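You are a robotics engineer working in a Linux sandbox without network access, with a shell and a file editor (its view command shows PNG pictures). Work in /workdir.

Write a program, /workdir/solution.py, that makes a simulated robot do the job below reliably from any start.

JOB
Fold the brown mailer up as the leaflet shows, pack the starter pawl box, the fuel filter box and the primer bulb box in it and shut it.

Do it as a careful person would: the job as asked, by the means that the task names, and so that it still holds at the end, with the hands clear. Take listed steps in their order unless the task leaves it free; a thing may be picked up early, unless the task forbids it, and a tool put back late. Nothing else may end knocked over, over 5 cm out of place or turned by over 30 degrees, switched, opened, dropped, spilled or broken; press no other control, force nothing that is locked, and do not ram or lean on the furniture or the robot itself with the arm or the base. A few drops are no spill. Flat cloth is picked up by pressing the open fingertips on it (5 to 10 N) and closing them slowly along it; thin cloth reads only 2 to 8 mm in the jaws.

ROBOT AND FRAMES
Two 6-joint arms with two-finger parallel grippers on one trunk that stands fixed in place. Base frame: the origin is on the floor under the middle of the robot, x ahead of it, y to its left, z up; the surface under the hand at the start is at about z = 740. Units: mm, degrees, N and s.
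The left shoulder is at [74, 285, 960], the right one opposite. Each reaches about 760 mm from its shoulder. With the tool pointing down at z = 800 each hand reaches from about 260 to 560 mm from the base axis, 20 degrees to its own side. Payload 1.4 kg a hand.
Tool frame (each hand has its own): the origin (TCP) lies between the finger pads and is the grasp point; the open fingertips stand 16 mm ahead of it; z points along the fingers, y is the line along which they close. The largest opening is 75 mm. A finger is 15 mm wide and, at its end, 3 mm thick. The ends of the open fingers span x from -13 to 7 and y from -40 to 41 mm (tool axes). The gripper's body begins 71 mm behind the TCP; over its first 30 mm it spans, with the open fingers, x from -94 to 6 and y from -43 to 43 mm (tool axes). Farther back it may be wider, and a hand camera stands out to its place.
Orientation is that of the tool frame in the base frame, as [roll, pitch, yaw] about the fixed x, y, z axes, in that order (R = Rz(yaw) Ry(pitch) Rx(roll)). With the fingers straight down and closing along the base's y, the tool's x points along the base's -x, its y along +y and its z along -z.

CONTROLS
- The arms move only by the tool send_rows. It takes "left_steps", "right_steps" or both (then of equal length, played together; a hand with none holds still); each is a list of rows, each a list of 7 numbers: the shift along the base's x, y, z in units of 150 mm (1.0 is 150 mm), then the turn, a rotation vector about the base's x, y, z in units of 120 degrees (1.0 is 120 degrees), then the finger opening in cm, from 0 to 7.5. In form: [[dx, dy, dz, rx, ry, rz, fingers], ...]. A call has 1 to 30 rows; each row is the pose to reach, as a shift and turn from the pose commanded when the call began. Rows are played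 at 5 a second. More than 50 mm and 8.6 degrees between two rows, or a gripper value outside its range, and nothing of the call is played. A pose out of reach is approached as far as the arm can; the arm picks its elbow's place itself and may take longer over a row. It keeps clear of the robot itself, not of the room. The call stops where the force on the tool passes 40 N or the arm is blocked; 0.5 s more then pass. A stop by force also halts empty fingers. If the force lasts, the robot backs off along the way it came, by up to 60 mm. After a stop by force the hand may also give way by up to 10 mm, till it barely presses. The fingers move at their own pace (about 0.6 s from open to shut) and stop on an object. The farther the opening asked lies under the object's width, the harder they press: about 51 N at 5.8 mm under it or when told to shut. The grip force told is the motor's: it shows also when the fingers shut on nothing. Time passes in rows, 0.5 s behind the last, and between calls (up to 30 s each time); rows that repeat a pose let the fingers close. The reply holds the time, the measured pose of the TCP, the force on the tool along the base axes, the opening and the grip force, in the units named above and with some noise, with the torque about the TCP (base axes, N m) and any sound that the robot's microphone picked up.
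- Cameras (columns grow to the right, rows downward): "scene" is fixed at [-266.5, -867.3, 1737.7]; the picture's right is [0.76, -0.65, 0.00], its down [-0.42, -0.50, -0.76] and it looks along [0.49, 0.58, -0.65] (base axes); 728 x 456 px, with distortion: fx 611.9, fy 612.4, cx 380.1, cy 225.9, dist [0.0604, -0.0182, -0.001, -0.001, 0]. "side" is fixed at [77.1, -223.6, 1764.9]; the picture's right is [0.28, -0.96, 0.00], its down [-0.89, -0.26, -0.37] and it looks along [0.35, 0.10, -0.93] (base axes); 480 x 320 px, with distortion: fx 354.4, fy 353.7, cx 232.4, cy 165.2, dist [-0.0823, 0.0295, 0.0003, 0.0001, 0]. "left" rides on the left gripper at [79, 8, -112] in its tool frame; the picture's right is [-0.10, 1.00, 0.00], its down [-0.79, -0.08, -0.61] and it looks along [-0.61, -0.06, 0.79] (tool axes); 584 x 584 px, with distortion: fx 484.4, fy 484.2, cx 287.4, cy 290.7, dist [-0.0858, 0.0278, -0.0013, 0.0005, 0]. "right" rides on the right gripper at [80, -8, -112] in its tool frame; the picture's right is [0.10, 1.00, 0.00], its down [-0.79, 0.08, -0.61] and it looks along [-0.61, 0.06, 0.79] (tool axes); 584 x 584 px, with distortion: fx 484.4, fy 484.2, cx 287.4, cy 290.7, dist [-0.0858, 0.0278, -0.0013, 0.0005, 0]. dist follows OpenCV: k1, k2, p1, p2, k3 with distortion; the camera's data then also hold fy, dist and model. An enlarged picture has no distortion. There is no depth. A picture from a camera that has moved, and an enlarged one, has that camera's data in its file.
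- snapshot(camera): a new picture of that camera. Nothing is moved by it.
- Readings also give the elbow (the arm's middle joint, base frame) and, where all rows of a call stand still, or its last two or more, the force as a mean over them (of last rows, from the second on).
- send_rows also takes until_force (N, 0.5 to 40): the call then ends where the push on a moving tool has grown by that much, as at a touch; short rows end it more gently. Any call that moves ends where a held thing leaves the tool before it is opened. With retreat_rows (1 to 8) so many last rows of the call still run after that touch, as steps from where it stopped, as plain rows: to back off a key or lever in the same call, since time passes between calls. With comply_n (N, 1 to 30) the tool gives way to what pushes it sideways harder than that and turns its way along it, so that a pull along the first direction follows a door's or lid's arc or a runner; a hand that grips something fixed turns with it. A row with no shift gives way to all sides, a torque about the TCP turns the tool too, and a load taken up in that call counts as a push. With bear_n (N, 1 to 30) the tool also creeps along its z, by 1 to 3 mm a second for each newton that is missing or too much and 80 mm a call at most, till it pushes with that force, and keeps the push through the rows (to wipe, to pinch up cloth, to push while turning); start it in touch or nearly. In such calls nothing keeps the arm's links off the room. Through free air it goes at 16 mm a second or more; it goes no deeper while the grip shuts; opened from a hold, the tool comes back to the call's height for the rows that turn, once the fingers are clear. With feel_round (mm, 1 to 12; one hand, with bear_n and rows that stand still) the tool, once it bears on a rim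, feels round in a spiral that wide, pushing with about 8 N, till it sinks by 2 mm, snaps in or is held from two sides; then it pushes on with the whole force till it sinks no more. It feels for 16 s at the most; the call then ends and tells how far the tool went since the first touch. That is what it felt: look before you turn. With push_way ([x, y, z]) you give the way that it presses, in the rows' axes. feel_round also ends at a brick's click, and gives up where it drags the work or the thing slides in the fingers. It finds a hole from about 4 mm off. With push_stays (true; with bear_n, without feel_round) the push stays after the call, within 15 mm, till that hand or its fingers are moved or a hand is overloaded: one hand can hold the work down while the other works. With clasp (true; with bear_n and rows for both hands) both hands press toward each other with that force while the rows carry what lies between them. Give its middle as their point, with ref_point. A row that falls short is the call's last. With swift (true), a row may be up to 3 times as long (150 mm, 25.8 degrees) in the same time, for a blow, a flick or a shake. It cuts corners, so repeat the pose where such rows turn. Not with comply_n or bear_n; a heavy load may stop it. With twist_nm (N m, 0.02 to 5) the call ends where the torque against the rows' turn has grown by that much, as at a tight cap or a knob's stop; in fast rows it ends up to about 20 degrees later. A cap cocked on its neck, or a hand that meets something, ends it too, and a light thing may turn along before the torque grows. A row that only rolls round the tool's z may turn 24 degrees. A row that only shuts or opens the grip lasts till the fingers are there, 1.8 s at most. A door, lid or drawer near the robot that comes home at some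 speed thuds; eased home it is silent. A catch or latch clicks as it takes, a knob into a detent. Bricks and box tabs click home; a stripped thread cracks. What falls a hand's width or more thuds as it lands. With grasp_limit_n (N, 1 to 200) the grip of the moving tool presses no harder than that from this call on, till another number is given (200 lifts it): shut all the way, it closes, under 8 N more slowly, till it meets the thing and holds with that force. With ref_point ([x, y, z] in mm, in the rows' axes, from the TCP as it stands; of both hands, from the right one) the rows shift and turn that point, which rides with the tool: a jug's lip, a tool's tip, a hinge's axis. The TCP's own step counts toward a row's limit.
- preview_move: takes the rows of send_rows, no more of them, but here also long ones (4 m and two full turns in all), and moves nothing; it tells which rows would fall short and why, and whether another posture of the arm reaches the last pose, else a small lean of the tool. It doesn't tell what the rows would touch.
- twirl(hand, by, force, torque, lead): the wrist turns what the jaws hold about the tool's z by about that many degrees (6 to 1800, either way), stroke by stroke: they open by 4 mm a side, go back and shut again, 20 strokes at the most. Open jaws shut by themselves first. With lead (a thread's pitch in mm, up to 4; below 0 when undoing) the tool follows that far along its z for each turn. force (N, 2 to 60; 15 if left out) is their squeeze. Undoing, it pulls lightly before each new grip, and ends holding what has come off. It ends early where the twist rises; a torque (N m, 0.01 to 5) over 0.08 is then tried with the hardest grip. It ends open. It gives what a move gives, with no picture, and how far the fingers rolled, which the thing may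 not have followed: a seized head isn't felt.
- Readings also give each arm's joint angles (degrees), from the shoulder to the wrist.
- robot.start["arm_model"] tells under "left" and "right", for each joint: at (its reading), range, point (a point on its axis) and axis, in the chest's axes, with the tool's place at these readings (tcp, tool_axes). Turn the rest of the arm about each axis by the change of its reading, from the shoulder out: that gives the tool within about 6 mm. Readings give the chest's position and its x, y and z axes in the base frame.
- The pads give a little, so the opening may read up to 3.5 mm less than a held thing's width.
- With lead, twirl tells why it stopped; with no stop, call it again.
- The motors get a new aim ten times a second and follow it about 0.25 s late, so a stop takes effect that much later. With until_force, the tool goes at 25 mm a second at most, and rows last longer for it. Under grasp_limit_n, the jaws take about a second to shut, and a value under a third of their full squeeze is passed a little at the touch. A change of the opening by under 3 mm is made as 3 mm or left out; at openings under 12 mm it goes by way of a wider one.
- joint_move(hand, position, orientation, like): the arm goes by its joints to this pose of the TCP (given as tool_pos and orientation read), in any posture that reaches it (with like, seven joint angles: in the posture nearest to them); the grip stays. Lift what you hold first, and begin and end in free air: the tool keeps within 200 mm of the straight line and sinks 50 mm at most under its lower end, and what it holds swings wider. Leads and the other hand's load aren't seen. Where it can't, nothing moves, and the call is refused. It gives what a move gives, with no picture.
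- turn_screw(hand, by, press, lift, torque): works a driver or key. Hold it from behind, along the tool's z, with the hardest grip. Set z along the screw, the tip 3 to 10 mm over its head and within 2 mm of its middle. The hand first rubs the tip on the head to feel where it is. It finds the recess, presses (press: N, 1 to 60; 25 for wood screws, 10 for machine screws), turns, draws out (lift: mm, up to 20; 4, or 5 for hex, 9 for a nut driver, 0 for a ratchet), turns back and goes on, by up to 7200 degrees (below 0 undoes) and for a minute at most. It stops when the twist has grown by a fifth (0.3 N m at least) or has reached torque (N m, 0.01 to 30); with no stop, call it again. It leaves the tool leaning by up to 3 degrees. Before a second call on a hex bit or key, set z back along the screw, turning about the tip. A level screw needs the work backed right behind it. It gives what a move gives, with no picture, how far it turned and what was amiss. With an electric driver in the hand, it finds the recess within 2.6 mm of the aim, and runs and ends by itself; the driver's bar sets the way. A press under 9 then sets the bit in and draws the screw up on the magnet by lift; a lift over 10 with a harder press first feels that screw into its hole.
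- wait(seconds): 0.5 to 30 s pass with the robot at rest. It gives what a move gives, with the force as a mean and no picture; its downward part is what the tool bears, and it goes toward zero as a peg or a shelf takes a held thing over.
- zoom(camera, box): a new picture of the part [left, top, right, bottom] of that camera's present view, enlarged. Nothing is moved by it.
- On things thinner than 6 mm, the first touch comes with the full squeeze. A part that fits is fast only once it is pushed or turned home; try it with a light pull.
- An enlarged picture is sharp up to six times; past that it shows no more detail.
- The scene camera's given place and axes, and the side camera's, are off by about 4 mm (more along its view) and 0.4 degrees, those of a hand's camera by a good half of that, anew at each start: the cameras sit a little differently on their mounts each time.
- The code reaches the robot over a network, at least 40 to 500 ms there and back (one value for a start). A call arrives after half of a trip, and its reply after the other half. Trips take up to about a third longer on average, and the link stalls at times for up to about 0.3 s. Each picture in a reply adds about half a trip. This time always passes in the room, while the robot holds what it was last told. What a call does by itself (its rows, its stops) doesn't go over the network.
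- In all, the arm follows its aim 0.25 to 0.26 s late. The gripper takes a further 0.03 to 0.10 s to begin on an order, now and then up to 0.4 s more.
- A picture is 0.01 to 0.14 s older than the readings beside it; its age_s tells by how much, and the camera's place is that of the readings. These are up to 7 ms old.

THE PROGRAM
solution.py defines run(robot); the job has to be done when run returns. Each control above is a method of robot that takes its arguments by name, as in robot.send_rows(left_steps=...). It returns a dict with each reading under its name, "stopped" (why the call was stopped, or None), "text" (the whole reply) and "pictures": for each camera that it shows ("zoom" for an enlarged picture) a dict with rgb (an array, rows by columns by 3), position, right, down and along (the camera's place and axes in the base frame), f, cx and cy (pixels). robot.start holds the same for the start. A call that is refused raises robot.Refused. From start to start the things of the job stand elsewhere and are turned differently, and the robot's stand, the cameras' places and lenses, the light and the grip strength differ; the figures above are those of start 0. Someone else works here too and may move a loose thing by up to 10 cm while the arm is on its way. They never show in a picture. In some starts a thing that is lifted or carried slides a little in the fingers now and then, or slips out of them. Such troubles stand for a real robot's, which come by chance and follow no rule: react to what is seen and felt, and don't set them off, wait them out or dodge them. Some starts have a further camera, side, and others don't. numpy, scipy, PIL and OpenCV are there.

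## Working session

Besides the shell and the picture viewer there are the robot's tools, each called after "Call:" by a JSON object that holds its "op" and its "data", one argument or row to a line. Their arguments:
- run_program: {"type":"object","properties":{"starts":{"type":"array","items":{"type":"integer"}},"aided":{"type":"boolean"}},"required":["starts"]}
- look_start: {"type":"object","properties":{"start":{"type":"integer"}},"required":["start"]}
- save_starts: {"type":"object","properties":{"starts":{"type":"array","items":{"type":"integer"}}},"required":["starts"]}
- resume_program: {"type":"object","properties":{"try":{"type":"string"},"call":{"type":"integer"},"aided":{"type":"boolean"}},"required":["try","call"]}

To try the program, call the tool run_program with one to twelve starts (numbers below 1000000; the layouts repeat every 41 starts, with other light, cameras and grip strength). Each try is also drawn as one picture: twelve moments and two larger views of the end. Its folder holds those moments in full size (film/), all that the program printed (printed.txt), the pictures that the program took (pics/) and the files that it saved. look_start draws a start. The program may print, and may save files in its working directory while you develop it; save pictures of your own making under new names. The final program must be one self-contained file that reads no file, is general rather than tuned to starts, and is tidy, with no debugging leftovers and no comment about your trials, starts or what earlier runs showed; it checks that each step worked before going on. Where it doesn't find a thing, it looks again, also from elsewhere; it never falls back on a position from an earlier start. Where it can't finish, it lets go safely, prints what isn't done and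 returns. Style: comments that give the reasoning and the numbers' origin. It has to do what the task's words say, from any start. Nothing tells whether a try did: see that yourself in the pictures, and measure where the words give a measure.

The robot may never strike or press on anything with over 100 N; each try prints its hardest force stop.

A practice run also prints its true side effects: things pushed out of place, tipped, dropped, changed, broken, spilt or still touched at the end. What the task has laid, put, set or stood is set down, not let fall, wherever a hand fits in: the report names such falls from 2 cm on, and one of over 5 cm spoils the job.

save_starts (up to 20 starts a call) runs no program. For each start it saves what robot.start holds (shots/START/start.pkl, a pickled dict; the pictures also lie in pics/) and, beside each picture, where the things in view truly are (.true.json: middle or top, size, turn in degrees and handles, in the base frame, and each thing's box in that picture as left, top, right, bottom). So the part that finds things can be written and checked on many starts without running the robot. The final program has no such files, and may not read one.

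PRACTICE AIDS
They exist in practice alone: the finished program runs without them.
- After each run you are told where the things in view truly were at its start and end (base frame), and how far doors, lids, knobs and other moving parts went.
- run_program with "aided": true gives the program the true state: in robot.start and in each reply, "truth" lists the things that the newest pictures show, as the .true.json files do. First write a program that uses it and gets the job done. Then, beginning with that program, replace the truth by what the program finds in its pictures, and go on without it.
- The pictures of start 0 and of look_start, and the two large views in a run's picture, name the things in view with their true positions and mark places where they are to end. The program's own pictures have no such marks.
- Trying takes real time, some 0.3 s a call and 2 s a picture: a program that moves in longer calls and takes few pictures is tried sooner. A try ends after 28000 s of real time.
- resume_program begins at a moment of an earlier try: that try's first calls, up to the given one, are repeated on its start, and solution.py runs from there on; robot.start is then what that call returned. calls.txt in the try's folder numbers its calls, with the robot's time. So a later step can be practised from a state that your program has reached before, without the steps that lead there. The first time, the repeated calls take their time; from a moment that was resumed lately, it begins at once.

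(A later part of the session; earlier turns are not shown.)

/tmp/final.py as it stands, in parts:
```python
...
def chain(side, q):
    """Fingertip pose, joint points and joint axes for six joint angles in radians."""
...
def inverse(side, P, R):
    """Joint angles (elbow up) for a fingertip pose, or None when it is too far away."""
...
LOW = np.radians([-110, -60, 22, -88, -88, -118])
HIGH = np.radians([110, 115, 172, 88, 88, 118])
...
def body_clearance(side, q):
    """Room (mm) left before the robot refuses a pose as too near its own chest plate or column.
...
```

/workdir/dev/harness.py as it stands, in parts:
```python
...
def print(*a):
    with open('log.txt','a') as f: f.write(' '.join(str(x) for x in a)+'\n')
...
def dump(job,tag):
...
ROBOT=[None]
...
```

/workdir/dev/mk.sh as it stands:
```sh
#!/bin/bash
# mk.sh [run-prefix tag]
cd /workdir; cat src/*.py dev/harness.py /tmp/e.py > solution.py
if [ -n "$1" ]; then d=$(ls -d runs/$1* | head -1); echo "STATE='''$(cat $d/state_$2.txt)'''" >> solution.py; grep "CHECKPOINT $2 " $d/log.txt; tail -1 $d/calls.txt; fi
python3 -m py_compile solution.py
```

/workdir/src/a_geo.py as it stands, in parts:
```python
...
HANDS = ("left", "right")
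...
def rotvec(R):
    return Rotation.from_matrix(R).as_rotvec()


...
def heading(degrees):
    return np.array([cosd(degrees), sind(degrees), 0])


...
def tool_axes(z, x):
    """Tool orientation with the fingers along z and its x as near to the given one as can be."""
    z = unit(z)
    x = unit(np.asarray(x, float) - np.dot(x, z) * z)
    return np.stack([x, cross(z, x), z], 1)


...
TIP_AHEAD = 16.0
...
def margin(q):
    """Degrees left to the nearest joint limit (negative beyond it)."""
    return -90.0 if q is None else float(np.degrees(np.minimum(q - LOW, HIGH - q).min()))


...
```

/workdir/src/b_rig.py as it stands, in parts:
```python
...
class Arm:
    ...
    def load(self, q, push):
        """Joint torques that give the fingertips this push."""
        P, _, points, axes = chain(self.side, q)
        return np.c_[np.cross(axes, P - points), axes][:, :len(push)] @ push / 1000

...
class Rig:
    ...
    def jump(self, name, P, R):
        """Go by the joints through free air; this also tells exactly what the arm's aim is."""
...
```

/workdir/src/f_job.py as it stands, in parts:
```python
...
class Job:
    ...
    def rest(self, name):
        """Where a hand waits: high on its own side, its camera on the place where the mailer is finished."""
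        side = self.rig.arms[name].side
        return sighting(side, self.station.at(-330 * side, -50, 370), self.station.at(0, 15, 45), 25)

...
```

Call:
{"op": "run_program", "data": {
  "starts": [30,31,40],
  "aided": true
}}

```text
start 30: the program ran to its end; ended at 1122 s after 561 calls; force stops 0; side effects: none; picture: runs/099_start30/film.png
truly, at the start (base frame, mm): brown mailer middle [523.0, -58.0, 741.0], turned 107.0 degrees; starter pawl box middle [351.0, 314.0, 751.0], turned -104.0 degrees; brown mailer inside top [519.0, -59.0, 743.0], turned 107.0 degrees; fuel filter box middle [284.0, 201.0, 752.0], turned -139.0 degrees; primer bulb box middle [348.0, -373.0, 750.0], turned -155.0 degrees; brown mailer left lid wing middle [388.0, -215.0, 741.0], turned to 0.0 degrees (shut 90.0, open 0.0); brown mailer lid middle [356.0, -109.0, 741.0], turned to -0.0 degrees (shut 90.0, open 0.0); brown mailer tuck flap middle [277.0, -133.0, 741.0], turned to -0.0 degrees (shut 90.0, open 0.0); brown mailer left back ear middle [476.0, -198.0, 741.0], turned to 0.0 degrees (shut 90.0, open 0.0); brown mailer back wall middle [439.0, -84.0, 741.0], turned to -0.0 degrees (shut 90.0, open 0.0); brown mailer right lid wing middle [324.0, -4.0, 741.0], turned to 0.0 degrees (shut 90.0, open 0.0); brown mailer right back ear middle [405.0, 31.0, 741.0], turned to 0.0 degrees (shut 90.0, open 0.0); brown mailer left outer wall middle [561.0, -182.0, 741.0], turned to -0.0 degrees (shut 90.0, open 0.0); brown mailer left wall top middle [572.0, -215.0, 741.0], turned to 0.0 degrees (shut 90.0, open 0.0); brown mailer left inner wall middle [582.0, -248.0, 741.0], turned to 0.0 degrees (shut 90.0, open 0.0); brown mailer right inner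 wall middle [465.0, 132.0, 741.0], turned to 0.0 degrees (shut 90.0, open 0.0)
truly, at the end (base frame, mm): brown mailer middle [378.0, -6.0, 741.0], turned -93.0 degrees; starter pawl box middle [392.0, 52.0, 754.0], turned 177.0 degrees; fuel filter box middle [387.0, 5.0, 755.0], turned 177.0 degrees; primer bulb box middle [387.0, -60.0, 753.0], turned 178.0 degrees; brown mailer right wall top middle [374.0, -101.0, 805.0], turned to 89.5 degrees (shut 90.0, open 0.0); brown mailer left wall top middle [383.0, 89.0, 805.0], turned to 89.9 degrees (shut 90.0, open 0.0); brown mailer right lid wing middle [375.0, -93.0, 779.0], turned to 90.0 degrees (shut 90.0, open 0.0); brown mailer right outer wall middle [373.0, -104.0, 773.0], turned to 89.6 degrees (shut 90.0, open 0.0); brown mailer right inner wall middle [374.0, -97.0, 774.0], turned to 89.8 degrees (shut 90.0, open 0.0); brown mailer right front ear middle [342.0, -100.0, 772.0], turned to 89.5 degrees (shut 90.0, open 0.0); brown mailer left lid wing middle [384.0, 81.0, 779.0], turned to 89.1 degrees (shut 90.0, open 0.0); brown mailer left outer wall middle [383.0, 92.0, 773.0], turned to 89.6 degrees (shut 90.0, open 0.0); brown mailer left front ear middle [351.0, 90.0, 772.0], turned to 89.5 degrees (shut 90.0, open 0.0); brown mailer left inner wall middle [383.0, 85.0, 774.0], turned to 89.4 degrees (shut 90.0, open 0.0); brown mailer left back ear middle [414.0, 87.0, 771.0], turned to 89.5 degrees (shut 90.0, open 0.0); brown mailer lid middle [379.0, -6.0, 802.0], turned to 91.4 degrees (shut 90.0, open 0.0)
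truly, parts that move: brown mailer left lid wing turns from 90 (shut) to 0 (open) degrees: 0 at the start, -1.6 to 165.2 on the way, 89.1 at the end; brown mailer lid turns from 90 (shut) to 0 (open) degrees: -0 at the start, -16 to 91.4 on the way, 91.4 at the end; brown mailer tuck flap turns from 90 (shut) to 0 (open) degrees: -0 at the start, -1.4 to 128.5 on the way, 88.2 at the end; brown mailer left back ear turns from 90 (shut) to 0 (open) degrees: 0 at the start, -27.8 to 155.6 on the way, 89.5 at the end; brown mailer back wall turns from 90 (shut) to 0 (open) degrees: -0 at the start, -0.2 to 147.9 on the way, 91 at the end; brown mailer right lid wing turns from 90 (shut) to 0 (open) degrees: 0 at the start, -0.2 to 166.5 on the way, 90 at the end; brown mailer right back ear turns from 90 (shut) to 0 (open) degrees: 0 at the start, -27.8 to 153.6 on the way, 89.5 at the end; brown mailer left outer wall turns from 90 (shut) to 0 (open) degrees: -0 at the start, -0 to 90.4 on the way, 89.6 at the end

start 31: the program ran to its end; ended at 458 s after 233 calls; force stops 0; side effects: none; picture: runs/099_start31/film.png
truly, at the start (base frame, mm): brown mailer middle [442.0, -111.0, 741.0], turned 127.0 degrees; starter pawl box middle [330.0, 317.0, 751.0], turned 117.0 degrees; brown mailer inside top [439.0, -113.0, 743.0], turned 127.0 degrees; fuel filter box middle [446.0, 154.0, 752.0], turned -170.0 degrees; primer bulb box middle [309.0, -405.0, 750.0], turned -125.0 degrees; brown mailer lid middle [302.0, -215.0, 741.0], turned to -0.0 degrees (shut 90.0, open 0.0); brown mailer back wall middle [371.0, -164.0, 741.0], turned to -0.0 degrees (shut 90.0, open 0.0); brown mailer left lid wing middle [368.0, -304.0, 741.0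], turned to 0.0 degrees (shut 90.0, open 0.0); brown mailer tuck flap middle [236.0, -265.0, 741.0], turned to -0.0 degrees (shut 90.0, open 0.0); brown mailer left back ear middle [445.0, -258.0, 741.0], turned to 0.0 degrees (shut 90.0, open 0.0); brown mailer right lid wing middle [236.0, -127.0, 741.0], turned to 0.0 degrees (shut 90.0, open 0.0); brown mailer right back ear middle [301.0, -67.0, 741.0], turned to 0.0 degrees (shut 90.0, open 0.0); brown mailer left outer wall middle [520.0, -214.0, 741.0], turned to -0.0 degrees (shut 90.0, open 0.0); brown mailer right outer wall middle [364.0, -7.0, 741.0], turned to -0.0 degrees (shut 90.0, open 0.0); brown mailer left wall top middle [541.0, -242.0, 741.0], turned to 0.0 degrees (shut 90.0, open 0.0); brown mailer right wall top middle [343.0, 21.0, 741.0], turned to 0.0 degrees (shut 90.0, open 0.0)
truly, at the end (base frame, mm): brown mailer middle [349.0, 31.0, 741.0], turned 166.0 degrees; starter pawl box middle [382.0, 363.0, 751.0], turned 172.0 degrees; brown mailer inside top [348.0, 27.0, 743.0], turned 166.0 degrees; fuel filter box middle [569.0, 348.0, 752.0], turned 145.0 degrees; primer bulb box middle [319.0, -493.0, 750.0], turned -77.0 degrees; brown mailer front wall middle [366.0, 100.0, 769.0], turned to 63.5 degrees (shut 90.0, open 0.0); brown mailer tuck flap middle [307.0, -137.0, 904.0], turned to -1.4 degrees (shut 90.0, open 0.0); brown mailer left front ear middle [482.0, 70.0, 768.0], turned to 0.0 degrees (shut 90.0, open 0.0); brown mailer right front ear middle [249.0, 128.0, 768.0], turned to 0.1 degrees (shut 90.0, open 0.0); brown mailer lid middle [318.0, -91.0, 837.0], turned to 1.9 degrees (shut 90.0, open 0.0); brown mailer right lid wing middle [211.0, -64.0, 838.0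], turned to 1.0 degrees (shut 90.0, open 0.0); brown mailer left outer wall middle [475.0, 0.0, 742.0], turned to 0.2 degrees (shut 90.0, open 0.0); brown mailer right outer wall middle [222.0, 63.0, 742.0], turned to 0.1 degrees (shut 90.0, open 0.0); brown mailer left wall top middle [509.0, -8.0, 742.0], turned to -0.2 degrees (shut 90.0, open 0.0); brown mailer left lid wing middle [425.0, -117.0, 837.0], turned to 0.0 degrees (shut 90.0, open 0.0); brown mailer back wall middle [331.0, -42.0, 767.0], turned to 53.2 degrees (shut 90.0, open 0.0)
truly, parts that move: brown mailer lid turns from 90 (shut) to 0 (open) degrees: -0 at the start, -4.2 to 19.7 on the way, 1.9 at the end; brown mailer back wall turns from 90 (shut) to 0 (open) degrees: -0 at the start, -0 to 119 on the way, 53.2 at the end; brown mailer left lid wing turns from 90 (shut) to 0 (open) degrees: 0 at the start, 0 to 0.1 on the way, 0 at the end; brown mailer tuck flap turns from 90 (shut) to 0 (open) degrees: -0 at the start, -1.4 to 5.5 on the way, -1.4 at the end; brown mailer left back ear turns from 90 (shut) to 0 (open) degrees: 0 at the start, 0 to 0.1 on the way, 0 at the end; brown mailer right lid wing turns from 90 (shut) to 0 (open) degrees: 0 at the start, 0 to 1.3 on the way, 1 at the end; brown mailer right back ear turns from 90 (shut) to 0 (open) degrees: 0 at the start, 0 to 1.3 on the way, 1.2 at the end; brown mailer left outer wall turns from 90 (shut) to 0 (open) degrees: -0 at the start, -0 to 0.3 on the way, 0.2 at the end

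start 40: the program ran to its end; ended at 1159 s after 566 calls; force stops 0; side effects: none; picture: runs/099_start40/film.png
truly, at the start (base frame, mm): brown mailer middle [418.0, -72.0, 741.0], turned -96.0 degrees; starter pawl box middle [644.0, 188.0, 751.0], turned 179.0 degrees; brown mailer inside top [421.0, -72.0, 743.0], turned -96.0 degrees; fuel filter box middle [636.0, 109.0, 752.0], turned -157.0 degrees; primer bulb box middle [460.0, -409.0, 750.0], turned -140.0 degrees; brown mailer right front ear middle [319.0, -182.0, 741.0], turned to -0.0 degrees (shut 90.0, open 0.0); brown mailer right wall top middle [400.0, -236.0, 741.0], turned to 0.0 degrees (shut 90.0, open 0.0); brown mailer right outer wall middle [404.0, -201.0, 741.0], turned to -0.0 degrees (shut 90.0, open 0.0); brown mailer right inner wall middle [396.0, -270.0, 741.0], turned to 0.0 degrees (shut 90.0, open 0.0); brown mailer front wall middle [330.0, -62.0, 741.0], turned to 0.0 degrees (shut 90.0, open 0.0); brown mailer right back ear middle [491.0, -200.0, 741.0], turned to 0.0 degrees (shut 90.0, open 0.0); brown mailer back wall middle [505.0, -81.0, 741.0], turned to -0.0 degrees (shut 90.0, open 0.0); brown mailer right lid wing middle [580.0, -200.0, 741.0], turned to 0.0 degrees (shut 90.0, open 0.0); brown mailer left front ear middle [344.0, 57.0, 741.0], turned to -0.0 degrees (shut 90.0, open 0.0); brown mailer left outer wall middle [431.0, 58.0, 741.0], turned to -0.0 degrees (shut 90.0, open 0.0); brown mailer lid middle [591.0, -90.0, 741.0], turned to -0.0 degrees (shut 90.0, open 0.0)
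truly, at the end (base frame, mm): brown mailer middle [393.0, 0.0, 741.0], turned -90.0 degrees; starter pawl box middle [403.0, 59.0, 754.0], turned 180.0 degrees; brown mailer inside top [397.0, 0.0, 743.0], turned -90.0 degrees; fuel filter box middle [403.0, 12.0, 755.0], turned 180.0 degrees; primer bulb box middle [405.0, -54.0, 753.0], turned -179.0 degrees; brown mailer left wall top middle [393.0, 95.0, 804.0], turned to 93.5 degrees (shut 90.0, open 0.0); brown mailer right wall top middle [393.0, -96.0, 805.0], turned to 89.5 degrees (shut 90.0, open 0.0); brown mailer left lid wing middle [394.0, 87.0, 779.0], turned to 89.0 degrees (shut 90.0, open 0.0); brown mailer left outer wall middle [393.0, 98.0, 773.0], turned to 89.6 degrees (shut 90.0, open 0.0); brown mailer left front ear middle [362.0, 95.0, 772.0], turned to 89.5 degrees (shut 90.0, open 0.0); brown mailer left inner wall middle [393.0, 91.0, 773.0], turned to 85.8 degrees (shut 90.0, open 0.0); brown mailer right lid wing middle [394.0, -88.0, 779.0], turned to 89.1 degrees (shut 90.0, open 0.0); brown mailer right outer wall middle [393.0, -99.0, 773.0], turned to 89.6 degrees (shut 90.0, open 0.0); brown mailer right front ear middle [362.0, -95.0, 772.0], turned to 89.5 degrees (shut 90.0, open 0.0); brown mailer left back ear middle [424.0, 95.0, 771.0], turned to 89.5 degrees (shut 90.0, open 0.0); brown mailer right inner wall middle [393.0, -92.0, 774.0], turned to 89.9 degrees (shut 90.0, open 0.0)
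truly, parts that move: brown mailer right front ear turns from 90 (shut) to 0 (open) degrees: -0 at the start, -29.4 to 171.5 on the way, 89.5 at the end; brown mailer right wall top turns from 90 (shut) to 0 (open) degrees: 0 at the start, 0 to 97.4 on the way, 89.5 at the end; brown mailer right outer wall turns from 90 (shut) to 0 (open) degrees: -0 at the start, -0.2 to 90.4 on the way, 89.6 at the end; brown mailer right inner wall turns from 90 (shut) to 0 (open) degrees: 0 at the start, 0 to 109.9 on the way, 89.9 at the end; brown mailer front wall turns from 90 (shut) to 0 (open) degrees: 0 at the start, 0 to 148.8 on the way, 89.3 at the end; brown mailer right back ear turns from 90 (shut) to 0 (open) degrees: 0 at the start, -24.8 to 150.2 on the way, 89.5 at the end; brown mailer back wall turns from 90 (shut) to 0 (open) degrees: -0 at the start, -0 to 146.7 on the way, 91.1 at the end; brown mailer right lid wing turns from 90 (shut) to 0 (open) degrees: 0 at the start, 0 to 165.6 on the way, 89.1 at the end
```

```bash
cd /workdir && grep -nE "^(STAGE|While|FAILED|DONE|plan|calibrated)" runs/099_start31/log.txt | cut -c1-220; n=$(grep -n "^While" runs/099_start31/log.txt | head -1 | cut -d: -f1); sed -n "$((n-26)),\$p" runs/099_start31/log.txt | cut -c1-190 | head -75; for s in 30 40; do grep -E "^(While|DONE)" runs/099_start$s/log.txt | cut -c1-150; done
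```

```text
1:STAGE 0 finding the mailer and the boxes clock 0.0
2:calibrated [ 439.4 -108.4  127.4] 7 1.6
19:calibrated [ 440.2 -106.   127.5] 21 2.1
20:plan [398   0 -90] 0.0 [345  30 173] 88.0
22:STAGE 1 raising the front and back walls clock 91.5
124:While raising the front and back walls: a move fell short.
130:While raising the front and back walls: a move fell short.
136:While raising the front and back walls: a move fell short.
142:While raising the front and back walls: a move fell short.
143:FAILED 1 raising the front and back walls
crack 10 10 r230.0 r [-48.9 248.5  42.8] miss [1.1 1.2 0.1] F[ 0.1 -6.1  0.1] o70 M[347, 27, 741] 165.0 t0 F=63.6 B=5.3 L=6.0 T=1.5
crack 15 15 r229.5 r [-48.8 243.6  62.7] miss [1.2 0.6 0.5] F[ 0.2 -6.  -0.2] o70 M[347, 27, 741] 165.0 t0 F=63.6 B=7.8 L=9.1 T=3.0
crack 20 20 r229.0 r [-48.5 237.4  81.2] miss [ 1.5  0.3 -0.1] F[ 0.1 -5.8  0.1] o70 M[347, 27, 741] 165.0 t0 F=63.6 B=10.2 L=11.9 T=4.3
crack 25 25 r228.3 r [-48.7 229.   99.9] miss [ 1.3 -0.5  0. ] F[ 0.1 -5.7 -1. ] o70 M[347, 27, 741] 165.0 t0 F=63.6 B=13.0 L=14.7 T=5.5
crack 30 33 r209.0 r [-51.5 198.4 119.3] miss [ -1.5 -22.    1.7] F[-0.3 -1.8  1.1] o69 M[347, 27, 741] 165.0 t0 F=63.5 L=2.6
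travel right 0.0 1 [142.9  17.9]
down r [-49.2 301.5   2.6] miss [0.8 1.  0.6] F[-0.4 -1.4 -1.7] o0 M[347, 27, 741] 165.0 t0 F=63.5 L=2.6
under r [-51.7 278.7   1.3] miss [-1.7 19.2 -1.9] F[ -0.6 -17.3 -10. ] o0 M[348, 30, 741] 166.0 t0 F=63.5 L=2.9
sweep 203 8 M200 lag 15.5 at 4 r [-51.9 277.9  11.9] miss [ -1.9  19.7 -12.9] F[ -0. -10.  -2.] o0 M[348, 31, 741] 166.0 t0 F=63.5 L=6.6
sweep 203 18 M805 lag -11.2 at 21 r [-49.9 246.5  69.8] miss [ 0.1 -4.6 10.3] F[ 0.  -1.5  1. ] o0 M[349, 31, 741] 166.0 t0 F=63.5 B=11.1 L=14.8 T=3.0
sweep 203 30 M463 lag -8.9 at 33 r [-49.2 229.2 105.7] miss [ 0.8 -5.6  7. ] F[0.1 0.2 0.7] o0 M[349, 31, 741] 166.0 t0 F=63.5 B=19.0 L=17.3 T=3.6
sweep 200 45 M213 lag 1.6 at 45 r [-49.  202.2 137.9] miss [ 1.   0.7 -1.5] F[ 0.2 -0.9 -0.2] o0 M[349, 31, 741] 166.0 t0 F=63.5 B=28.4 L=19.7 T=4.6
sweep 195 60 M256 lag 0.1 at 60 r [-48.4 158.9 168.6] miss [1.6 0.5 0.8] F[-0.5 -2.2 -0.7] o0 M[349, 31, 741] 166.0 t0 F=63.5 B=43.9 L=19.7 T=4.1
sweep 180 75 M259 lag 0.5 at 75 r [-48.6 108.5 174.5] miss [1.4 0.6 0.4] F[-0.3 -3.1 -1. ] o0 M[349, 31, 741] 166.0 t0 F=63.5 B=59.8 L=19.0 T=2.6
sweep 140 85 M276 lag -1.3 at 86 r [-47.7  72.5 142.1] miss [ 2.3 -1.2  1.6] F[-0.5 -1.9 -0.3] o0 M[349, 31, 741] 166.0 t0 F=63.5 B=73.2 L=16.4 T=1.5
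sweep 100 90 M233 lag -1.0 at 91 r [-49.4  60.5 103.4] miss [ 0.6 -1.   1.9] F[-0.4 -2.8 -0.8] o0 M[349, 31, 741] 166.0 t0 F=63.5 B=80.9 L=13.5 T=1.5 Rw=1.0
sweep 70 95 M207 lag -0.8 at 96 r [-48.2  54.6  72.1] miss [ 1.8 -0.8  0.4] F[-0.4 -2.5  0.2] o0 M[349, 31, 741] 166.0 t0 F=63.5 B=88.1 L=9.5 T=1.5
sweep 48 100 M191 lag -3.4 at 103 r [-49.   47.2  63.4] miss [ 1.  -5.9 13.8] F[-0.6 -1.4 -0.8] o0 M[349, 31, 741] 166.0 t0 F=63.5 B=94.6 L=7.7 T=1.5
sweep 48 112 M120 lag 1.9 at 110 r [-44.5  45.7  46.7] miss [ 5.5  2.6 -1.2] F[-0.2 -3.3 -0.9] o0 M[349, 31, 741] 166.0 t0 F=63.5 B=99.1 L=7.7 T=1.5
sweep 48 124 M182 lag 0.8 at 123 r [-48.7  39.1  37.7] miss [ 1.3  5.3 -6.4] F[ 0.2 -4.9 -0.6] o0 M[349, 31, 741] 166.0 t0 F=63.5 B=110.4 L=6.7 RBe=1.2
sweep 48 135 M206 lag 1.6 at 133 r [-46.8  35.5  31.8] miss [ 3.2  9.4 -7.2] F[ 0.2 -8.  -2.4] o0 M[349, 31, 741] 166.0 t0 F=63.5 B=119.0 L=-4.2 RBe=1.2
travel left 0.0 1 [ 42.1 206. ]
travel right 0.0 2 [ 22.5 100.5]
OBS 204 t0 [345.4  35.5 166.7] moved [1.3 4.9 1. ] err [-3.6  4.5  0.7] fit 0.006 cpu 1.1 front 66/64 back 58/53 lid -6/2
travel left 0.0 1 [206.    9.2]
travel right -1.7 2 [103.    2.7]
While raising the front and back walls: a move fell short.
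travel left 0.0 1 [ 47.7 206. ]
travel right 0.0 1 [ 74.9 103. ]
OBS 213 t0 [345.5  35.1 166.6] moved [ 0.1 -0.3 -0.2] err [-3.5  4.1  0.6] fit 0.006 cpu 0.3 front 67/64 back 58/53 lid -6/2
travel left 0.0 1 [206.    9.2]
travel right -2.1 2 [107.3   2.5]
While raising the front and back walls: a move fell short.
travel left 0.0 1 [ 47.3 206. ]
travel right 0.0 1 [ 76.  102.7]
OBS 222 t0 [344.9  35.6 166.8] moved [-0.6  0.4  0.2] err [-4.1  4.6  0.8] fit 0.007 cpu 0.4 front 66/64 back 57/53 lid -5/2
travel left 0.0 1 [206.    9.2]
travel right -2.2 2 [107.5   1.6]
While raising the front and back walls: a move fell short.
travel left 0.0 1 [ 47.5 206. ]
travel right 0.0 1 [ 75.7 103. ]
OBS 231 t0 [345.   35.7 166.7] moved [ 0.1  0.1 -0.1] err [-4.   4.7  0.7] fit 0.006 cpu 0.8 front 66/64 back 56/53 lid -2/2
travel left 0.0 1 [206.    9.2]
travel right -1.4 2 [106.7   2.5]
While raising the front and back walls: a move fell short.
FAILED 1 raising the front and back walls
DONE 1120.5
DONE 1157.4
```

```bash
cd /workdir && python3 - <<'E'
import pickle,re
L=pickle.load(open('runs/099_start31/rec.pkl','rb'))
for i,(n,k,r) in enumerate(L):
    if 'out of reach' in r.get('text',''):
        print(i,[l for l in r['text'].split('\n') if 'reach' in l][0][:420]); print('   ',{a:len(b) for a,b in k.items()},r['left_tool_pos'],r['left_orientation'],r['left_joint angles'],r['right_tool_pos'],r['right_joint angles'])
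E
sed -n 139,162p src/a_geo.py; sed -n 74,86p src/a_geo.py; grep -n "^OBS\|^drag" runs/099_start31/log.txt | cut -c1-150 | head -16; cat dev/bodyfit.py | head -50
```

```text
206 right hand out of reach, approached as far as the arm can: row 18 (row 18: the arm would meet the robot's body; short by 6.0 mm and 4.0 degrees)
    {'right_steps': 28} [400.1, 182.5, 792.2] [-124.9, 0.2, 167.9] [-0.9, 54.6, 0.0, 87.1, 56.0, 36.9, -22.0] [242.4, -245.9, 894.0] [-22.4, 4.5, 0.0, 137.6, 53.3, 39.2, -19.3]
215 right hand out of reach, approached as far as the arm can: row 18 (row 18: the arm would meet the robot's body; short by 6.0 mm and 4.0 degrees)
    {'right_steps': 28} [401.0, 182.2, 791.8] [-124.8, 0.1, 167.6] [-0.9, 55.0, 0.0, 86.4, 56.7, 36.9, -22.4] [242.6, -246.9, 895.3] [-22.6, 4.1, 0.0, 137.5, 53.6, 39.3, -19.6]
224 right hand out of reach, approached as far as the arm can: row 18 (row 18: the arm would meet the robot's body; short by 6.0 mm and 4.0 degrees)
    {'right_steps': 28} [398.9, 184.5, 791.9] [-125.0, 0.1, 167.9] [-1.2, 54.5, 0.0, 87.4, 56.2, 37.1, -22.4] [243.1, -246.8, 894.7] [-22.7, 4.5, 0.0, 137.5, 53.4, 39.1, -19.5]
233 right hand out of reach, approached as far as the arm can: row 18 (row 18: the arm would meet the robot's body; short by 7.0 mm and 4.0 degrees)
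    {'right_steps': 28} [399.1, 182.2, 792.1] [-124.8, -0.3, 167.9] [-0.9, 54.8, 0.0, 86.9, 56.5, 36.9, -22.0] [241.7, -246.7, 894.5] [-22.7, 4.4, 0.0, 137.6, 53.7, 39.4, -19.7]
def margin(q):
    """Degrees left to the nearest joint limit (negative beyond it)."""
    return -90.0 if q is None else float(np.degrees(np.minimum(q - LOW, HIGH - q).min()))


def body_clearance(side, q):
    """Room (mm) left before the robot refuses a pose as too near its own chest plate or column.

    The balls round the hand, wrist and elbow and the two boxes were fitted to preview_move's answers; they hold to about 7 mm.
    """
    P, R, points, _ = chain(side, q)
    half = np.array([[-12, 45, -72, 59], [0, 37, -13, 47], [-89, 80, -87, 22]])
    balls = np.vstack([half, half * [1, -1, 1, 1], [90, 10 * side, -139, 48]])
    centres, radii = np.vstack([P + balls[:, :3] @ R.T, points[[4, 3, 2]]]), np.r_[balls[:, 3], 69, 82, 68]
    return min((np.linalg.norm(np.maximum(np.maximum(low - centres, centres - high), 0), axis=1) - radii).min()
               for low, high in np.array([[[-200, -416, 814], [130, 416, 840]], [[-200, -40, 0], [5, 40, 2000]]]))


# Balls (x, y, z, radius in the fingertips' frame) that cover a finger and the rest of the hand, measured in pictures.
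FINGER_BALLS = np.array([(0, 2, -5, 6), (-8, 4, -22, 13), (-9, 9, -42, 16), (-34, 9, -50, 14), (-8, 13, -66, 16),
                         (-45, 13, -68, 16), (-80, 13, -73, 17)], float)
HAND_BALLS = np.array([(x, y, -87, 18) for x in (-9, -44, -79) for y in (-27, 27)] + [
    (-44, 0, -125, 31), (-44, 0, -160, 31), (-82, 0, -110, 19), (20, 2, -135, 7), (50, 5, -135, 7), (86, 8, -137, 19)], float)

    """Tool orientation with the fingers along z and its x as near to the given one as can be."""
    z = unit(z)
    x = unit(np.asarray(x, float) - np.dot(x, z) * z)
    return np.stack([x, cross(z, x), z], 1)


# ---------------------------------------------------------------- one arm

# Link lengths from robot.start["arm_model"]. Poses are those of the fingertips' middle, 16 mm ahead of the TCP.
SHOULDER_OUT, UPPER_ARM, FOREARM, FOREARM_DROP, WRIST, TIP_ALONG, TIP_ASIDE = 20, 264, 245, 60, 74, 182.3, 44
TIP_AHEAD = 16.0


46:OBS 103 t0 [ 440.3 -107.   127.2] moved [ 0.  -1.  -0.2] err [-1.7  4.   0.2] fit 0.005 cpu 0.1
49:drag [[25, -100], [-25, 150]] 8/8 l [ 25.7 -98.4   3.6] miss [0.7 1.6 0.6] F[-0.7 -0.1 -7.3] o4 r [-28.9 151.1   5.8] miss [-3.9  1.1  2.8] F[ 0.7 
50:dragged l [254.5 -64.1   4.4] miss [-1.2 -5.2  1.4] F[ 3.   1.8 -3.4] o4 r [43.1 92.5  5.3] miss [ 1.3 12.9  2.3] F[  0.6  -5.1 -10.6] o4 M[386, 4,
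53:OBS 112 t0 [383.5   8.7 153.1] moved [ 38.5 -21.3 -19.9] err [-2.5  4.7  1.1] fit 0.005 cpu 0.2
56:drag [[-25, -100], [-25, 150]] 4/4 l [-24.3 -99.4   3.9] miss [0.7 0.6 0.9] F[-0.8  0.3 -7.4] o5 r [-25.8 151.5   5.9] miss [-0.8  1.5  2.9] F[ 0.3
57:dragged l [  46.8 -107.4    5.2] miss [-7.7 -3.3  2.2] F[ 1.   3.2 -5.8] o6 r [-18.4 137.5   5.5] miss [12.2  6.5  2.5] F[-4.3 -0.5 -9.1] o3 M[364,
60:OBS 121 t0 [361.5  29.1 161.1] moved [ 16.5  -0.9 -11.9] err [-2.5  4.1  1.1] fit 0.006 cpu 0.2
63:drag [[-50, -100], [-25, 150]] 4/4 l [-48.8 -98.7   3.7] miss [1.2 1.3 0.7] F[-0.7  0.3 -7.4] o3 r [-26.1 152.6   5.8] miss [-1.1  2.6  2.8] F[ 0.2
64:dragged l [ -13.3 -105.3    3.6] miss [-0.9 -1.6  0.6] F[-2.1  2.8 -7.2] o3 r [-28.6 147.6   5.6] miss [11.   1.4  2.6] F[-4.1  1.1 -7.9] o2 M[356,
67:OBS 130 t0 [353.   34.9 165.5] moved [ 8.   4.9 -7.5] err [-3.   3.9  0.5] fit 0.005 cpu 0.1
69:OBS 134 t0 [353.4  34.  165.4] moved [ 0.5 -0.8 -0.1] err [-2.6  3.   0.4] fit 0.009 cpu 0.1
92:OBS 165 t0 [344.1  30.6 165.7] moved [-8.8 -4.3  0.2] err [-2.9  3.6  0.7] fit 0.005 cpu 0.6 front 64/64 back 1/0 lid -2/0
94:OBS 169 t0 [343.7  30.9 165.8] moved [-0.4  0.4  0.1] err [-3.3  3.9  0.8] fit 0.006 cpu 0.1
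121:OBS 204 t0 [345.4  35.5 166.7] moved [1.3 4.9 1. ] err [-3.6  4.5  0.7] fit 0.006 cpu 1.1 front 66/64 back 58/53 lid -6/2
127:OBS 213 t0 [345.5  35.1 166.6] moved [ 0.1 -0.3 -0.2] err [-3.5  4.1  0.6] fit 0.006 cpu 0.3 front 67/64 back 58/53 lid -6/2
133:OBS 222 t0 [344.9  35.6 166.8] moved [-0.6  0.4  0.2] err [-4.1  4.6  0.8] fit 0.007 cpu 0.4 front 66/64 back 57/53 lid -5/2
import sys,pickle,re; sys.path.insert(0,'/tmp'); from final import *
np.set_printoptions(precision=0,suppress=True,linewidth=200)
D=[]; other=0
for f in ('029_start2','094_start28'):
  for H,R,y,z,xs,t in pickle.load(open(f'/workdir/runs/{f}/keep.pkl','rb')):
    s=1 if H=='left' else -1
    m=re.search(r'\(row (\d+): ([^;]*)',t)
    if m and 'body' not in m[2]: other+=1; k=int(m[1])-1; D.append((s,[inverse(s,np.array([x,y,z]),R) for x in xs[:k]],None,m[2])); continue
    k=int(m[1])-1 if m else len(xs)
    D.append((s,[inverse(s,np.array([x,y,z]),R) for x in xs[:k]],inverse(s,np.array([xs[k],y,z]),R) if m else None,''))
if __name__=='__main__':
  print(len(D),other,{d[3] for d in D})
  c=np.array([body_clearance(s,b) for s,ok,b,_ in D if b is not None]); print(len(c),np.percentile(c,[0,10,50,75,90,100]))
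  n=0
  for s,ok,b,_ in D:
    if b is not None and body_clearance(s,b)>12:
        P,R,p,a=chain(s,b); n+=1
        if n<22: print(s,len(ok),round(body_clearance(s,b)),np.degrees(b),'elb',p[2]*[1,s,1],'kn',p[3]*[1,s,1],'wr',p[4]*[1,s,1],'cam',(P+R@[90,10*s,-139])*[1,s,1])
  print(n)
```

```bash
cd /workdir && python3 dev/final.py /tmp/final.py >/dev/null; python3 - <<'E'
import sys,pickle; sys.path.insert(0,'/tmp'); from final import *
np.set_printoptions(precision=0,suppress=True,linewidth=200)
L=pickle.load(open('runs/099_start31/rec.pkl','rb'))
n,k,r=L[206]; prev=[x for x in L[:206] if 'right_tool_pos' in x[2]][-1][2]
R0=Rotation.from_euler('xyz',prev['right_orientation'],degrees=True).as_matrix(); P0=np.array(prev['right_tool_pos'])
half = np.array([[-12, 45, -72, 59], [0, 37, -13, 47], [-89, 80, -87, 22]])
for i,row in enumerate(k['right_steps']):
    R=Rotation.from_rotvec(np.radians(np.array(row[3:6])*120)).as_matrix()@R0; P=P0+150*np.array(row[:3])+16*R[:,2]
    q=inverse(-1,P,R); _,_,pts,ax=chain(-1,q)
    if i>=12: print(i+1,round(body_clearance(-1,q)),np.degrees(q),'tip',P,'cam',P+R@[90,-10,-139],'elb',pts[2],'kn',pts[3],'wr',pts[4],'mot',pts[4]+74*ax[4],row[6])
print(np.degrees(LOW),np.degrees(HIGH))
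E
```

```text
13 91 [-15.   6. 125.  58.  44. -30.] tip [ 278. -242.  894.] cam [ 185. -358.  968.] elb [ 108. -313. 1222.] kn [ 323. -369. 1104.] wr [ 310. -366. 1031.] mot [ 381. -384. 1018.] 0.0
14 82 [-17.   6. 129.  57.  46. -28.] tip [ 270. -241.  889.] cam [ 172. -353.  963.] elb [ 107. -314. 1222.] kn [ 314. -376. 1093.] wr [ 300. -372. 1020.] mot [ 369. -393. 1005.] 0.0
15 75 [-19.   6. 132.  55.  48. -25.] tip [ 263. -239.  885.] cam [ 160. -346.  959.] elb [ 106. -315. 1222.] kn [ 304. -383. 1081.] wr [ 288. -377. 1009.] mot [ 357. -401.  993.] 0.0
16 69 [-21.   6. 135.  53.  50. -22.] tip [ 255. -236.  882.] cam [ 148. -340.  956.] elb [ 105. -317. 1223.] kn [ 293. -388. 1070.] wr [ 276. -382.  999.] mot [ 343. -407.  981.] 0.0
17 64 [-23.   6. 138.  51.  52. -20.] tip [ 248. -233.  879.] cam [ 137. -332.  953.] elb [ 104. -318. 1223.] kn [ 281. -393. 1060.] wr [ 263. -385.  988.] mot [ 329. -413.  969.] 0.0
18 50 [-25.   6. 141.  49.  54. -17.] tip [ 241. -230.  877.] cam [ 127. -324.  952.] elb [ 103. -320. 1223.] kn [ 269. -396. 1050.] wr [ 250. -388.  979.] mot [ 315. -417.  958.] 0.0
19 51 [-21.  10. 141.  43.  52. -12.] tip [ 250. -224.  858.] cam [ 140. -318.  939.] elb [ 121. -324. 1220.] kn [ 281. -385. 1035.] wr [ 265. -378.  963.] mot [ 332. -404.  945.] 0.0
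20 42 [-18.  13. 141.  36.  52.  -7.] tip [ 262. -217.  844.] cam [ 152. -310.  927.] elb [ 134. -324. 1218.] kn [ 289. -374. 1025.] wr [ 277. -370.  952.] mot [ 347. -392.  940.] 0.0
21 34 [-15.  15. 141.  29.  52.  -1.] tip [ 273. -209.  832.] cam [ 163. -301.  915.] elb [ 147. -323. 1215.] kn [ 295. -362. 1014.] wr [ 289. -360.  941.] mot [ 360. -379.  934.] 0.0
22 30 [-12.  18. 141.  22.  52.   4.] tip [ 285. -199.  820.] cam [ 174. -290.  904.] elb [ 159. -321. 1211.] kn [ 300. -350. 1004.] wr [ 299. -350.  930.] mot [ 372. -365.  929.] 0.0
23 28 [ -9.  21. 141.  15.  51.   9.] tip [ 295. -188.  808.] cam [ 184. -278.  893.] elb [ 172. -317. 1207.] kn [ 305. -337.  993.] wr [ 309. -338.  920.] mot [ 382. -349.  924.] 0.0
24 28 [ -6.  23. 141.   8.  51.  14.] tip [ 305. -175.  798.] cam [ 193. -265.  882.] elb [ 184. -312. 1202.] kn [ 308. -324.  983.] wr [ 318. -325.  909.] mot [ 391. -332.  920.] 0.0
25 30 [ -2.  26. 141.   1.  51.  19.] tip [ 313. -161.  789.] cam [ 201. -250.  872.] elb [ 196. -306. 1197.] kn [ 310. -311.  972.] wr [ 325. -311.  900.] mot [ 397. -315.  915.] 0.0
26 33 [  1.  29. 141.  -6.  50.  25.] tip [ 320. -145.  781.] cam [ 207. -235.  862.] elb [ 207. -298. 1191.] kn [ 310. -297.  961.] wr [ 331. -297.  890.] mot [ 402. -296.  911.] 0.0
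27 35 [  4.  32. 141. -13.  50.  30.] tip [ 326. -129.  773.] cam [ 212. -220.  853.] elb [ 218. -290. 1185.] kn [ 310. -284.  950.] wr [ 336. -282.  881.] mot [ 405. -278.  907.] 0.0
28 38 [  7.  34. 141. -20.  50.  35.] tip [ 330. -112.  767.] cam [ 216. -204.  845.] elb [ 228. -280. 1178.] kn [ 308. -270.  939.] wr [ 339. -267.  872.] mot [ 406. -259.  903.] 0.0
[-110.  -60.   22.  -88.  -88. -118.] [110. 115. 172.  88.  88. 118.]
```

```bash
cd /workdir && sed -n 86,112p src/a_geo.py && cat > /tmp/e.py <<'E'
def experiment(robot,j,g,m):
    ROBOT[0]=robot; rng=np.random.default_rng(5); out=[]
    for name in HANDS:
        s=j.rest(name); g.jump(name,s.P,s.R)
    def tcp(side,q):
        P,R=chain(side,q)[:2]; return P-TIP_AHEAD*R[:,2],R
    for name in HANDS:
        a=g.arms[name]; P0,R0=tcp(a.side,a.aim); n=0
        def ask(qs):
            rows=[[*((P-P0)/150).tolist(),*(np.degrees(rotvec(R@R0.T))/120).tolist(),7.5 if n%2 else 0.] for P,R in (tcp(a.side,q) for q in qs)]
            try: t=robot._r.preview_move(**{name+'_steps':rows})['text']
            except robot.Refused as e: return -1,str(e)
            k=re.search(r'\(row (\d+): ([^;]*)',t)
            return (int(k[1])-1,k[2]) if k else (None,'')
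        while n<450:
            P=np.array([rng.uniform(130,380),a.side*rng.uniform(-20,520),rng.uniform(750,1150)])
            R=tool_axes([rng.uniform(-1,1),rng.uniform(-1.5,1.5),-1],x=heading(rng.uniform(60,300)))
            q=inverse(a.side,P,R)
            if margin(q)<2: continue
            f=np.linspace(0,1,31)[1:]; qs=a.aim+f[:,None]*(q-a.aim)
            if min(body_clearance(a.side,x) for x in qs)<0 and rng.random()<.85: continue
            n+=1; k,why=ask(qs)
            if k is not None and k>0:
                qs2=np.vstack([qs[:k][np.unique(np.linspace(0,k-1,min(k,20)).round().astype(int))],np.linspace(qs[k-1],qs[k],9)[1:]]); k2,why2=ask(qs2)
                if k2 is not None and k2>0: qs,k,why=qs2,k2,why2
            out.append((a.side,qs,k,why,n%2))
    pickle.dump(out,open('keep.pkl','wb'))
E
dev/mk.sh
```

```text
def mount_point(side):
    return np.array([60.0, 300.0 * side, 960.0])


def chain(side, q):
    """Fingertip pose, joint points and joint axes for six joint angles in radians."""
    out = np.array([np.cos(q[0]), np.sin(q[0]), 0])
    across = np.array([-out[1], out[0], 0])

    def ray(a):
        return np.sin(a) * out + np.cos(a) * UP

    base = mount_point(side)
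    shoulder = base + SHOULDER_OUT * out
    elbow = shoulder + UPPER_ARM * ray(q[1])
    knuckle = elbow + FOREARM * ray(q[1] + q[2]) + FOREARM_DROP * ray(q[1] + q[2] - np.pi / 2)
    link = ray(q[1] + q[2] + q[3])
    wrist = knuckle + WRIST * link
    z = np.cos(q[4]) * link + np.sin(q[4]) * across
    x0 = cross(across, link)
    x = np.cos(q[5]) * x0 + np.sin(q[5]) * cross(z, x0)
    return (wrist + TIP_ASIDE * x + TIP_ALONG * z, np.stack([x, cross(z, x), z], 1),
            np.array([base, shoulder, elbow, knuckle, wrist, wrist]),
            np.array([UP, across, across, across, -x0, z]))
```

Call:
{"op": "run_program", "data": {
  "starts": [31],
  "aided": true
}}

```text
start 31: the program ran to its end; ended at 161 s after 986 calls; force stops 0; side effects: none; picture: runs/100_start31/film.png
truly, at the start (base frame, mm): brown mailer middle [442.0, -111.0, 741.0], turned 127.0 degrees; starter pawl box middle [330.0, 317.0, 751.0], turned 117.0 degrees; brown mailer inside top [439.0, -113.0, 743.0], turned 127.0 degrees; fuel filter box middle [446.0, 154.0, 752.0], turned -170.0 degrees; primer bulb box middle [309.0, -405.0, 750.0], turned -125.0 degrees; brown mailer lid middle [302.0, -215.0, 741.0], turned to -0.0 degrees (shut 90.0, open 0.0); brown mailer back wall middle [371.0, -164.0, 741.0], turned to -0.0 degrees (shut 90.0, open 0.0); brown mailer left lid wing middle [368.0, -304.0, 741.0], turned to 0.0 degrees (shut 90.0, open 0.0); brown mailer tuck flap middle [236.0, -265.0, 741.0], turned to -0.0 degrees (shut 90.0, open 0.0); brown mailer left back ear middle [445.0, -258.0, 741.0], turned to 0.0 degrees (shut 90.0, open 0.0); brown mailer right lid wing middle [236.0, -127.0, 741.0], turned to 0.0 degrees (shut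 90.0, open 0.0); brown mailer right back ear middle [301.0, -67.0, 741.0], turned to 0.0 degrees (shut 90.0, open 0.0); brown mailer left outer wall middle [520.0, -214.0, 741.0], turned to -0.0 degrees (shut 90.0, open 0.0); brown mailer right outer wall middle [364.0, -7.0, 741.0], turned to -0.0 degrees (shut 90.0, open 0.0); brown mailer left wall top middle [541.0, -242.0, 741.0], turned to 0.0 degrees (shut 90.0, open 0.0); brown mailer right wall top middle [343.0, 21.0, 741.0], turned to 0.0 degrees (shut 90.0, open 0.0)
truly, at the end (base frame, mm): brown mailer middle [442.0, -111.0, 741.0], turned 127.0 degrees; starter pawl box middle [330.0, 317.0, 751.0], turned 117.0 degrees; brown mailer inside top [439.0, -113.0, 743.0], turned 127.0 degrees; fuel filter box middle [446.0, 154.0, 752.0], turned -170.0 degrees; primer bulb box middle [309.0, -405.0, 750.0], turned -125.0 degrees; brown mailer back wall middle [371.0, -164.0, 741.0], turned to -0.0 degrees (shut 90.0, open 0.0); brown mailer lid middle [302.0, -215.0, 741.0], turned to -0.0 degrees (shut 90.0, open 0.0); brown mailer left lid wing middle [368.0, -304.0, 741.0], turned to 0.0 degrees (shut 90.0, open 0.0); brown mailer left back ear middle [445.0, -258.0, 741.0], turned to 0.0 degrees (shut 90.0, open 0.0); brown mailer tuck flap middle [236.0, -265.0, 741.0], turned to -0.0 degrees (shut 90.0, open 0.0); brown mailer right lid wing middle [236.0, -127.0, 741.0], turned to 0.0 degrees (shut 90.0, open 0.0); brown mailer left outer wall middle [520.0, -214.0, 741.0], turned to -0.0 degrees (shut 90.0, open 0.0); brown mailer right back ear middle [301.0, -67.0, 741.0], turned to 0.0 degrees (shut 90.0, open 0.0); brown mailer right inner wall middle [322.0, 49.0, 741.0], turned to 0.0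 degrees (shut 90.0, open 0.0); brown mailer left wall top middle [541.0, -242.0, 741.0], turned to 0.0 degrees (shut 90.0, open 0.0); brown mailer right front ear middle [439.0, 37.0, 741.0], turned to -0.0 degrees (shut 90.0, open 0.0)
truly, parts that move: brown mailer lid turns from 90 (shut) to 0 (open) degrees: -0 at the start, -0 to -0 on the way, -0 at the end; brown mailer back wall turns from 90 (shut) to 0 (open) degrees: -0 at the start, -0 to -0 on the way, -0 at the end; brown mailer left lid wing turns from 90 (shut) to 0 (open) degrees: 0 at the start, 0 to 0 on the way, 0 at the end; brown mailer tuck flap turns from 90 (shut) to 0 (open) degrees: -0 at the start, -0 to -0 on the way, -0 at the end; brown mailer left back ear turns from 90 (shut) to 0 (open) degrees: 0 at the start, 0 to 0 on the way, 0 at the end; brown mailer right lid wing turns from 90 (shut) to 0 (open) degrees: 0 at the start, 0 to 0 on the way, 0 at the end; brown mailer right back ear turns from 90 (shut) to 0 (open) degrees: 0 at the start, 0 to 0 on the way, 0 at the end; brown mailer left outer wall turns from 90 (shut) to 0 (open) degrees: -0 at the start, -0 to -0 on the way, -0 at the end
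```

```bash
cd /workdir && cat runs/100_start31/log.txt 2>/dev/null | tail -3; python3 - <<'E'
import sys,pickle,collections; sys.path.insert(0,'/tmp'); from final import *
np.set_printoptions(precision=0,suppress=True,linewidth=200)
D=pickle.load(open('runs/100_start31/keep.pkl','rb'))
print(collections.Counter(d[3][:60] for d in D))
bad=[(s,qs[k],o) for s,qs,k,why,o in D if k is not None and k>0 and 'body' in why]
c=np.array([body_clearance(s,q) for s,q,o in bad]); print(len(c),np.percentile(c,[0,10,25,50,75,90,100]))
n=0
for (s,q,o),cc in zip(bad,c):
    if cc>12:
        P,R,p,a=chain(s,q); n+=1; f=[1,s,1]
        if n<25: print(s,o,round(cc),np.degrees(q),'tip',P*f,'wr',p[4]*f,'cam',(P+R@[90,10*s,-139])*f)
print(n)
E
```

```text
Counter({'': 816, "the arm would meet the robot's body": 52, 'joint 6 at its end (1 is at the shoulder)': 25, 'joint 4 at its end (1 is at the shoulder)': 4, 'joint 4, 6 at its end (1 is at the shoulder)': 2, 'the arm would meet the other arm': 1})
52 [-14.  -6.  -4.   8.  44.  63. 112.]
1 0 38 [-68. -34. 141.  82.  37. -74.] tip [157. 262. 923.] wr [ 103.  196. 1090.] cam [  9. 227. 989.]
1 1 44 [ 30. -25. 138.  78. -29.  84.] tip [175. 306. 909.] wr [ 185.  371. 1085.] cam [115. 442. 985.]
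1 0 27 [ 54.  20. 126.  80. -12. -38.] tip [167. 340. 892.] wr [202. 498. 989.] cam [ 211.  370. 1049.]
1 0 31 [ -2.   2. 136.  59. -49.  18.] tip [192. 167. 898.] wr [ 275.  293. 1009.] cam [136. 297. 984.]
1 0 25 [ 24.  -6. 134.  75. -29.  16.] tip [170. 265. 915.] wr [ 235.  379. 1048.] cam [ 100.  340. 1045.]
1 0 76 [-29. -36. 137.  59.  11. -10.] tip [215. 242. 933.] wr [ 184.  230. 1117.] cam [  86.  279. 1029.]
1 0 85 [-42. -47. 144.  46.   7. -23.] tip [213. 169. 940.] wr [ 151.  218. 1111.] cam [ 73. 239. 995.]
1 0 61 [-13.  -9. 135.  62.  40. -15.] tip [221. 373. 913.] wr [ 257.  253. 1052.] cam [ 125.  293. 1022.]
1 1 56 [ 56. -29. 150.  29. -26.   6.] tip [242. 436. 887.] wr [ 155.  441. 1053.] cam [102. 367. 944.]
1 0 27 [-23.  17. 143.  50.  34.  89.] tip [242. 374. 830.] wr [246. 221. 940.] cam [323. 335. 969.]
1 1 56 [-28. -36. 146.  74.  36.  44.] tip [183. 384. 945.] wr [ 157.  249. 1072.] cam [ 130.  384. 1102.]
1 1 16 [-25. -49. 163.  58.  45.  58.] tip [187. 412. 909.] wr [ 130.  267. 1013.] cam [ 116.  400. 1058.]
-1 0 102 [ -2. -42. 145.  84.  50.  94.] tip [ 148.  136. 1003.] wr [ 147.  304. 1088.] cam [ 160.  184. 1161.]
-1 1 58 [-65. -39. 138.  66.  37. -33.] tip [195. 379. 948.] wr [ 112.  411. 1113.] cam [  41.  354. 1005.]
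-1 1 39 [ 37. -16. 133.  77.  -5.   3.] tip [139. 259. 917.] wr [ 199.  196. 1083.] cam [  91.  286. 1074.]
-1 0 45 [  1.  -3. 140.  49. -47.  10.] tip [214. 426. 886.] wr [ 268.  298. 1012.] cam [132. 322. 985.]
-1 0 12 [-53. -17. 152.  34.  32. -19.] tip [226. 378. 843.] wr [ 164.  439. 1009.] cam [ 81. 364. 923.]
-1 1 44 [-16.  -2. 137.  56.  37. -13.] tip [221. 241. 880.] wr [ 263.  359. 1019.] cam [129. 326. 988.]
-1 1 112 [-33. -22. 135.  69.  57. -12.] tip [244. 245. 984.] wr [ 202.  393. 1092.] cam [ 101.  309. 1039.]
-1 0 68 [ 53. -30. 136.  78. -36.   6.] tip [194. 297. 960.] wr [ 142.  193. 1107.] cam [  78.  315. 1077.]
-1 1 29 [-14.  42. 124.  57.  18.  72.] tip [227. 243. 770.] wr [318. 365. 879.] cam [313. 228. 911.]
-1 1 60 [ 10.  -5. 135.  83. -21. -96.] tip [179. 388. 919.] wr [ 240.  269. 1050.] cam [ 287.  402. 1044.]
-1 1 63 [-88. -17. 131.  81.  39. -13.] tip [172. 385. 964.] wr [  67.  470. 1095.] cam [  57.  331. 1072.]
-1 1 43 [ 39. -10. 145.  74. -30. -51.] tip [186. 353. 915.] wr [ 181.  202. 1025.] cam [ 209.  330. 1077.]
26
```

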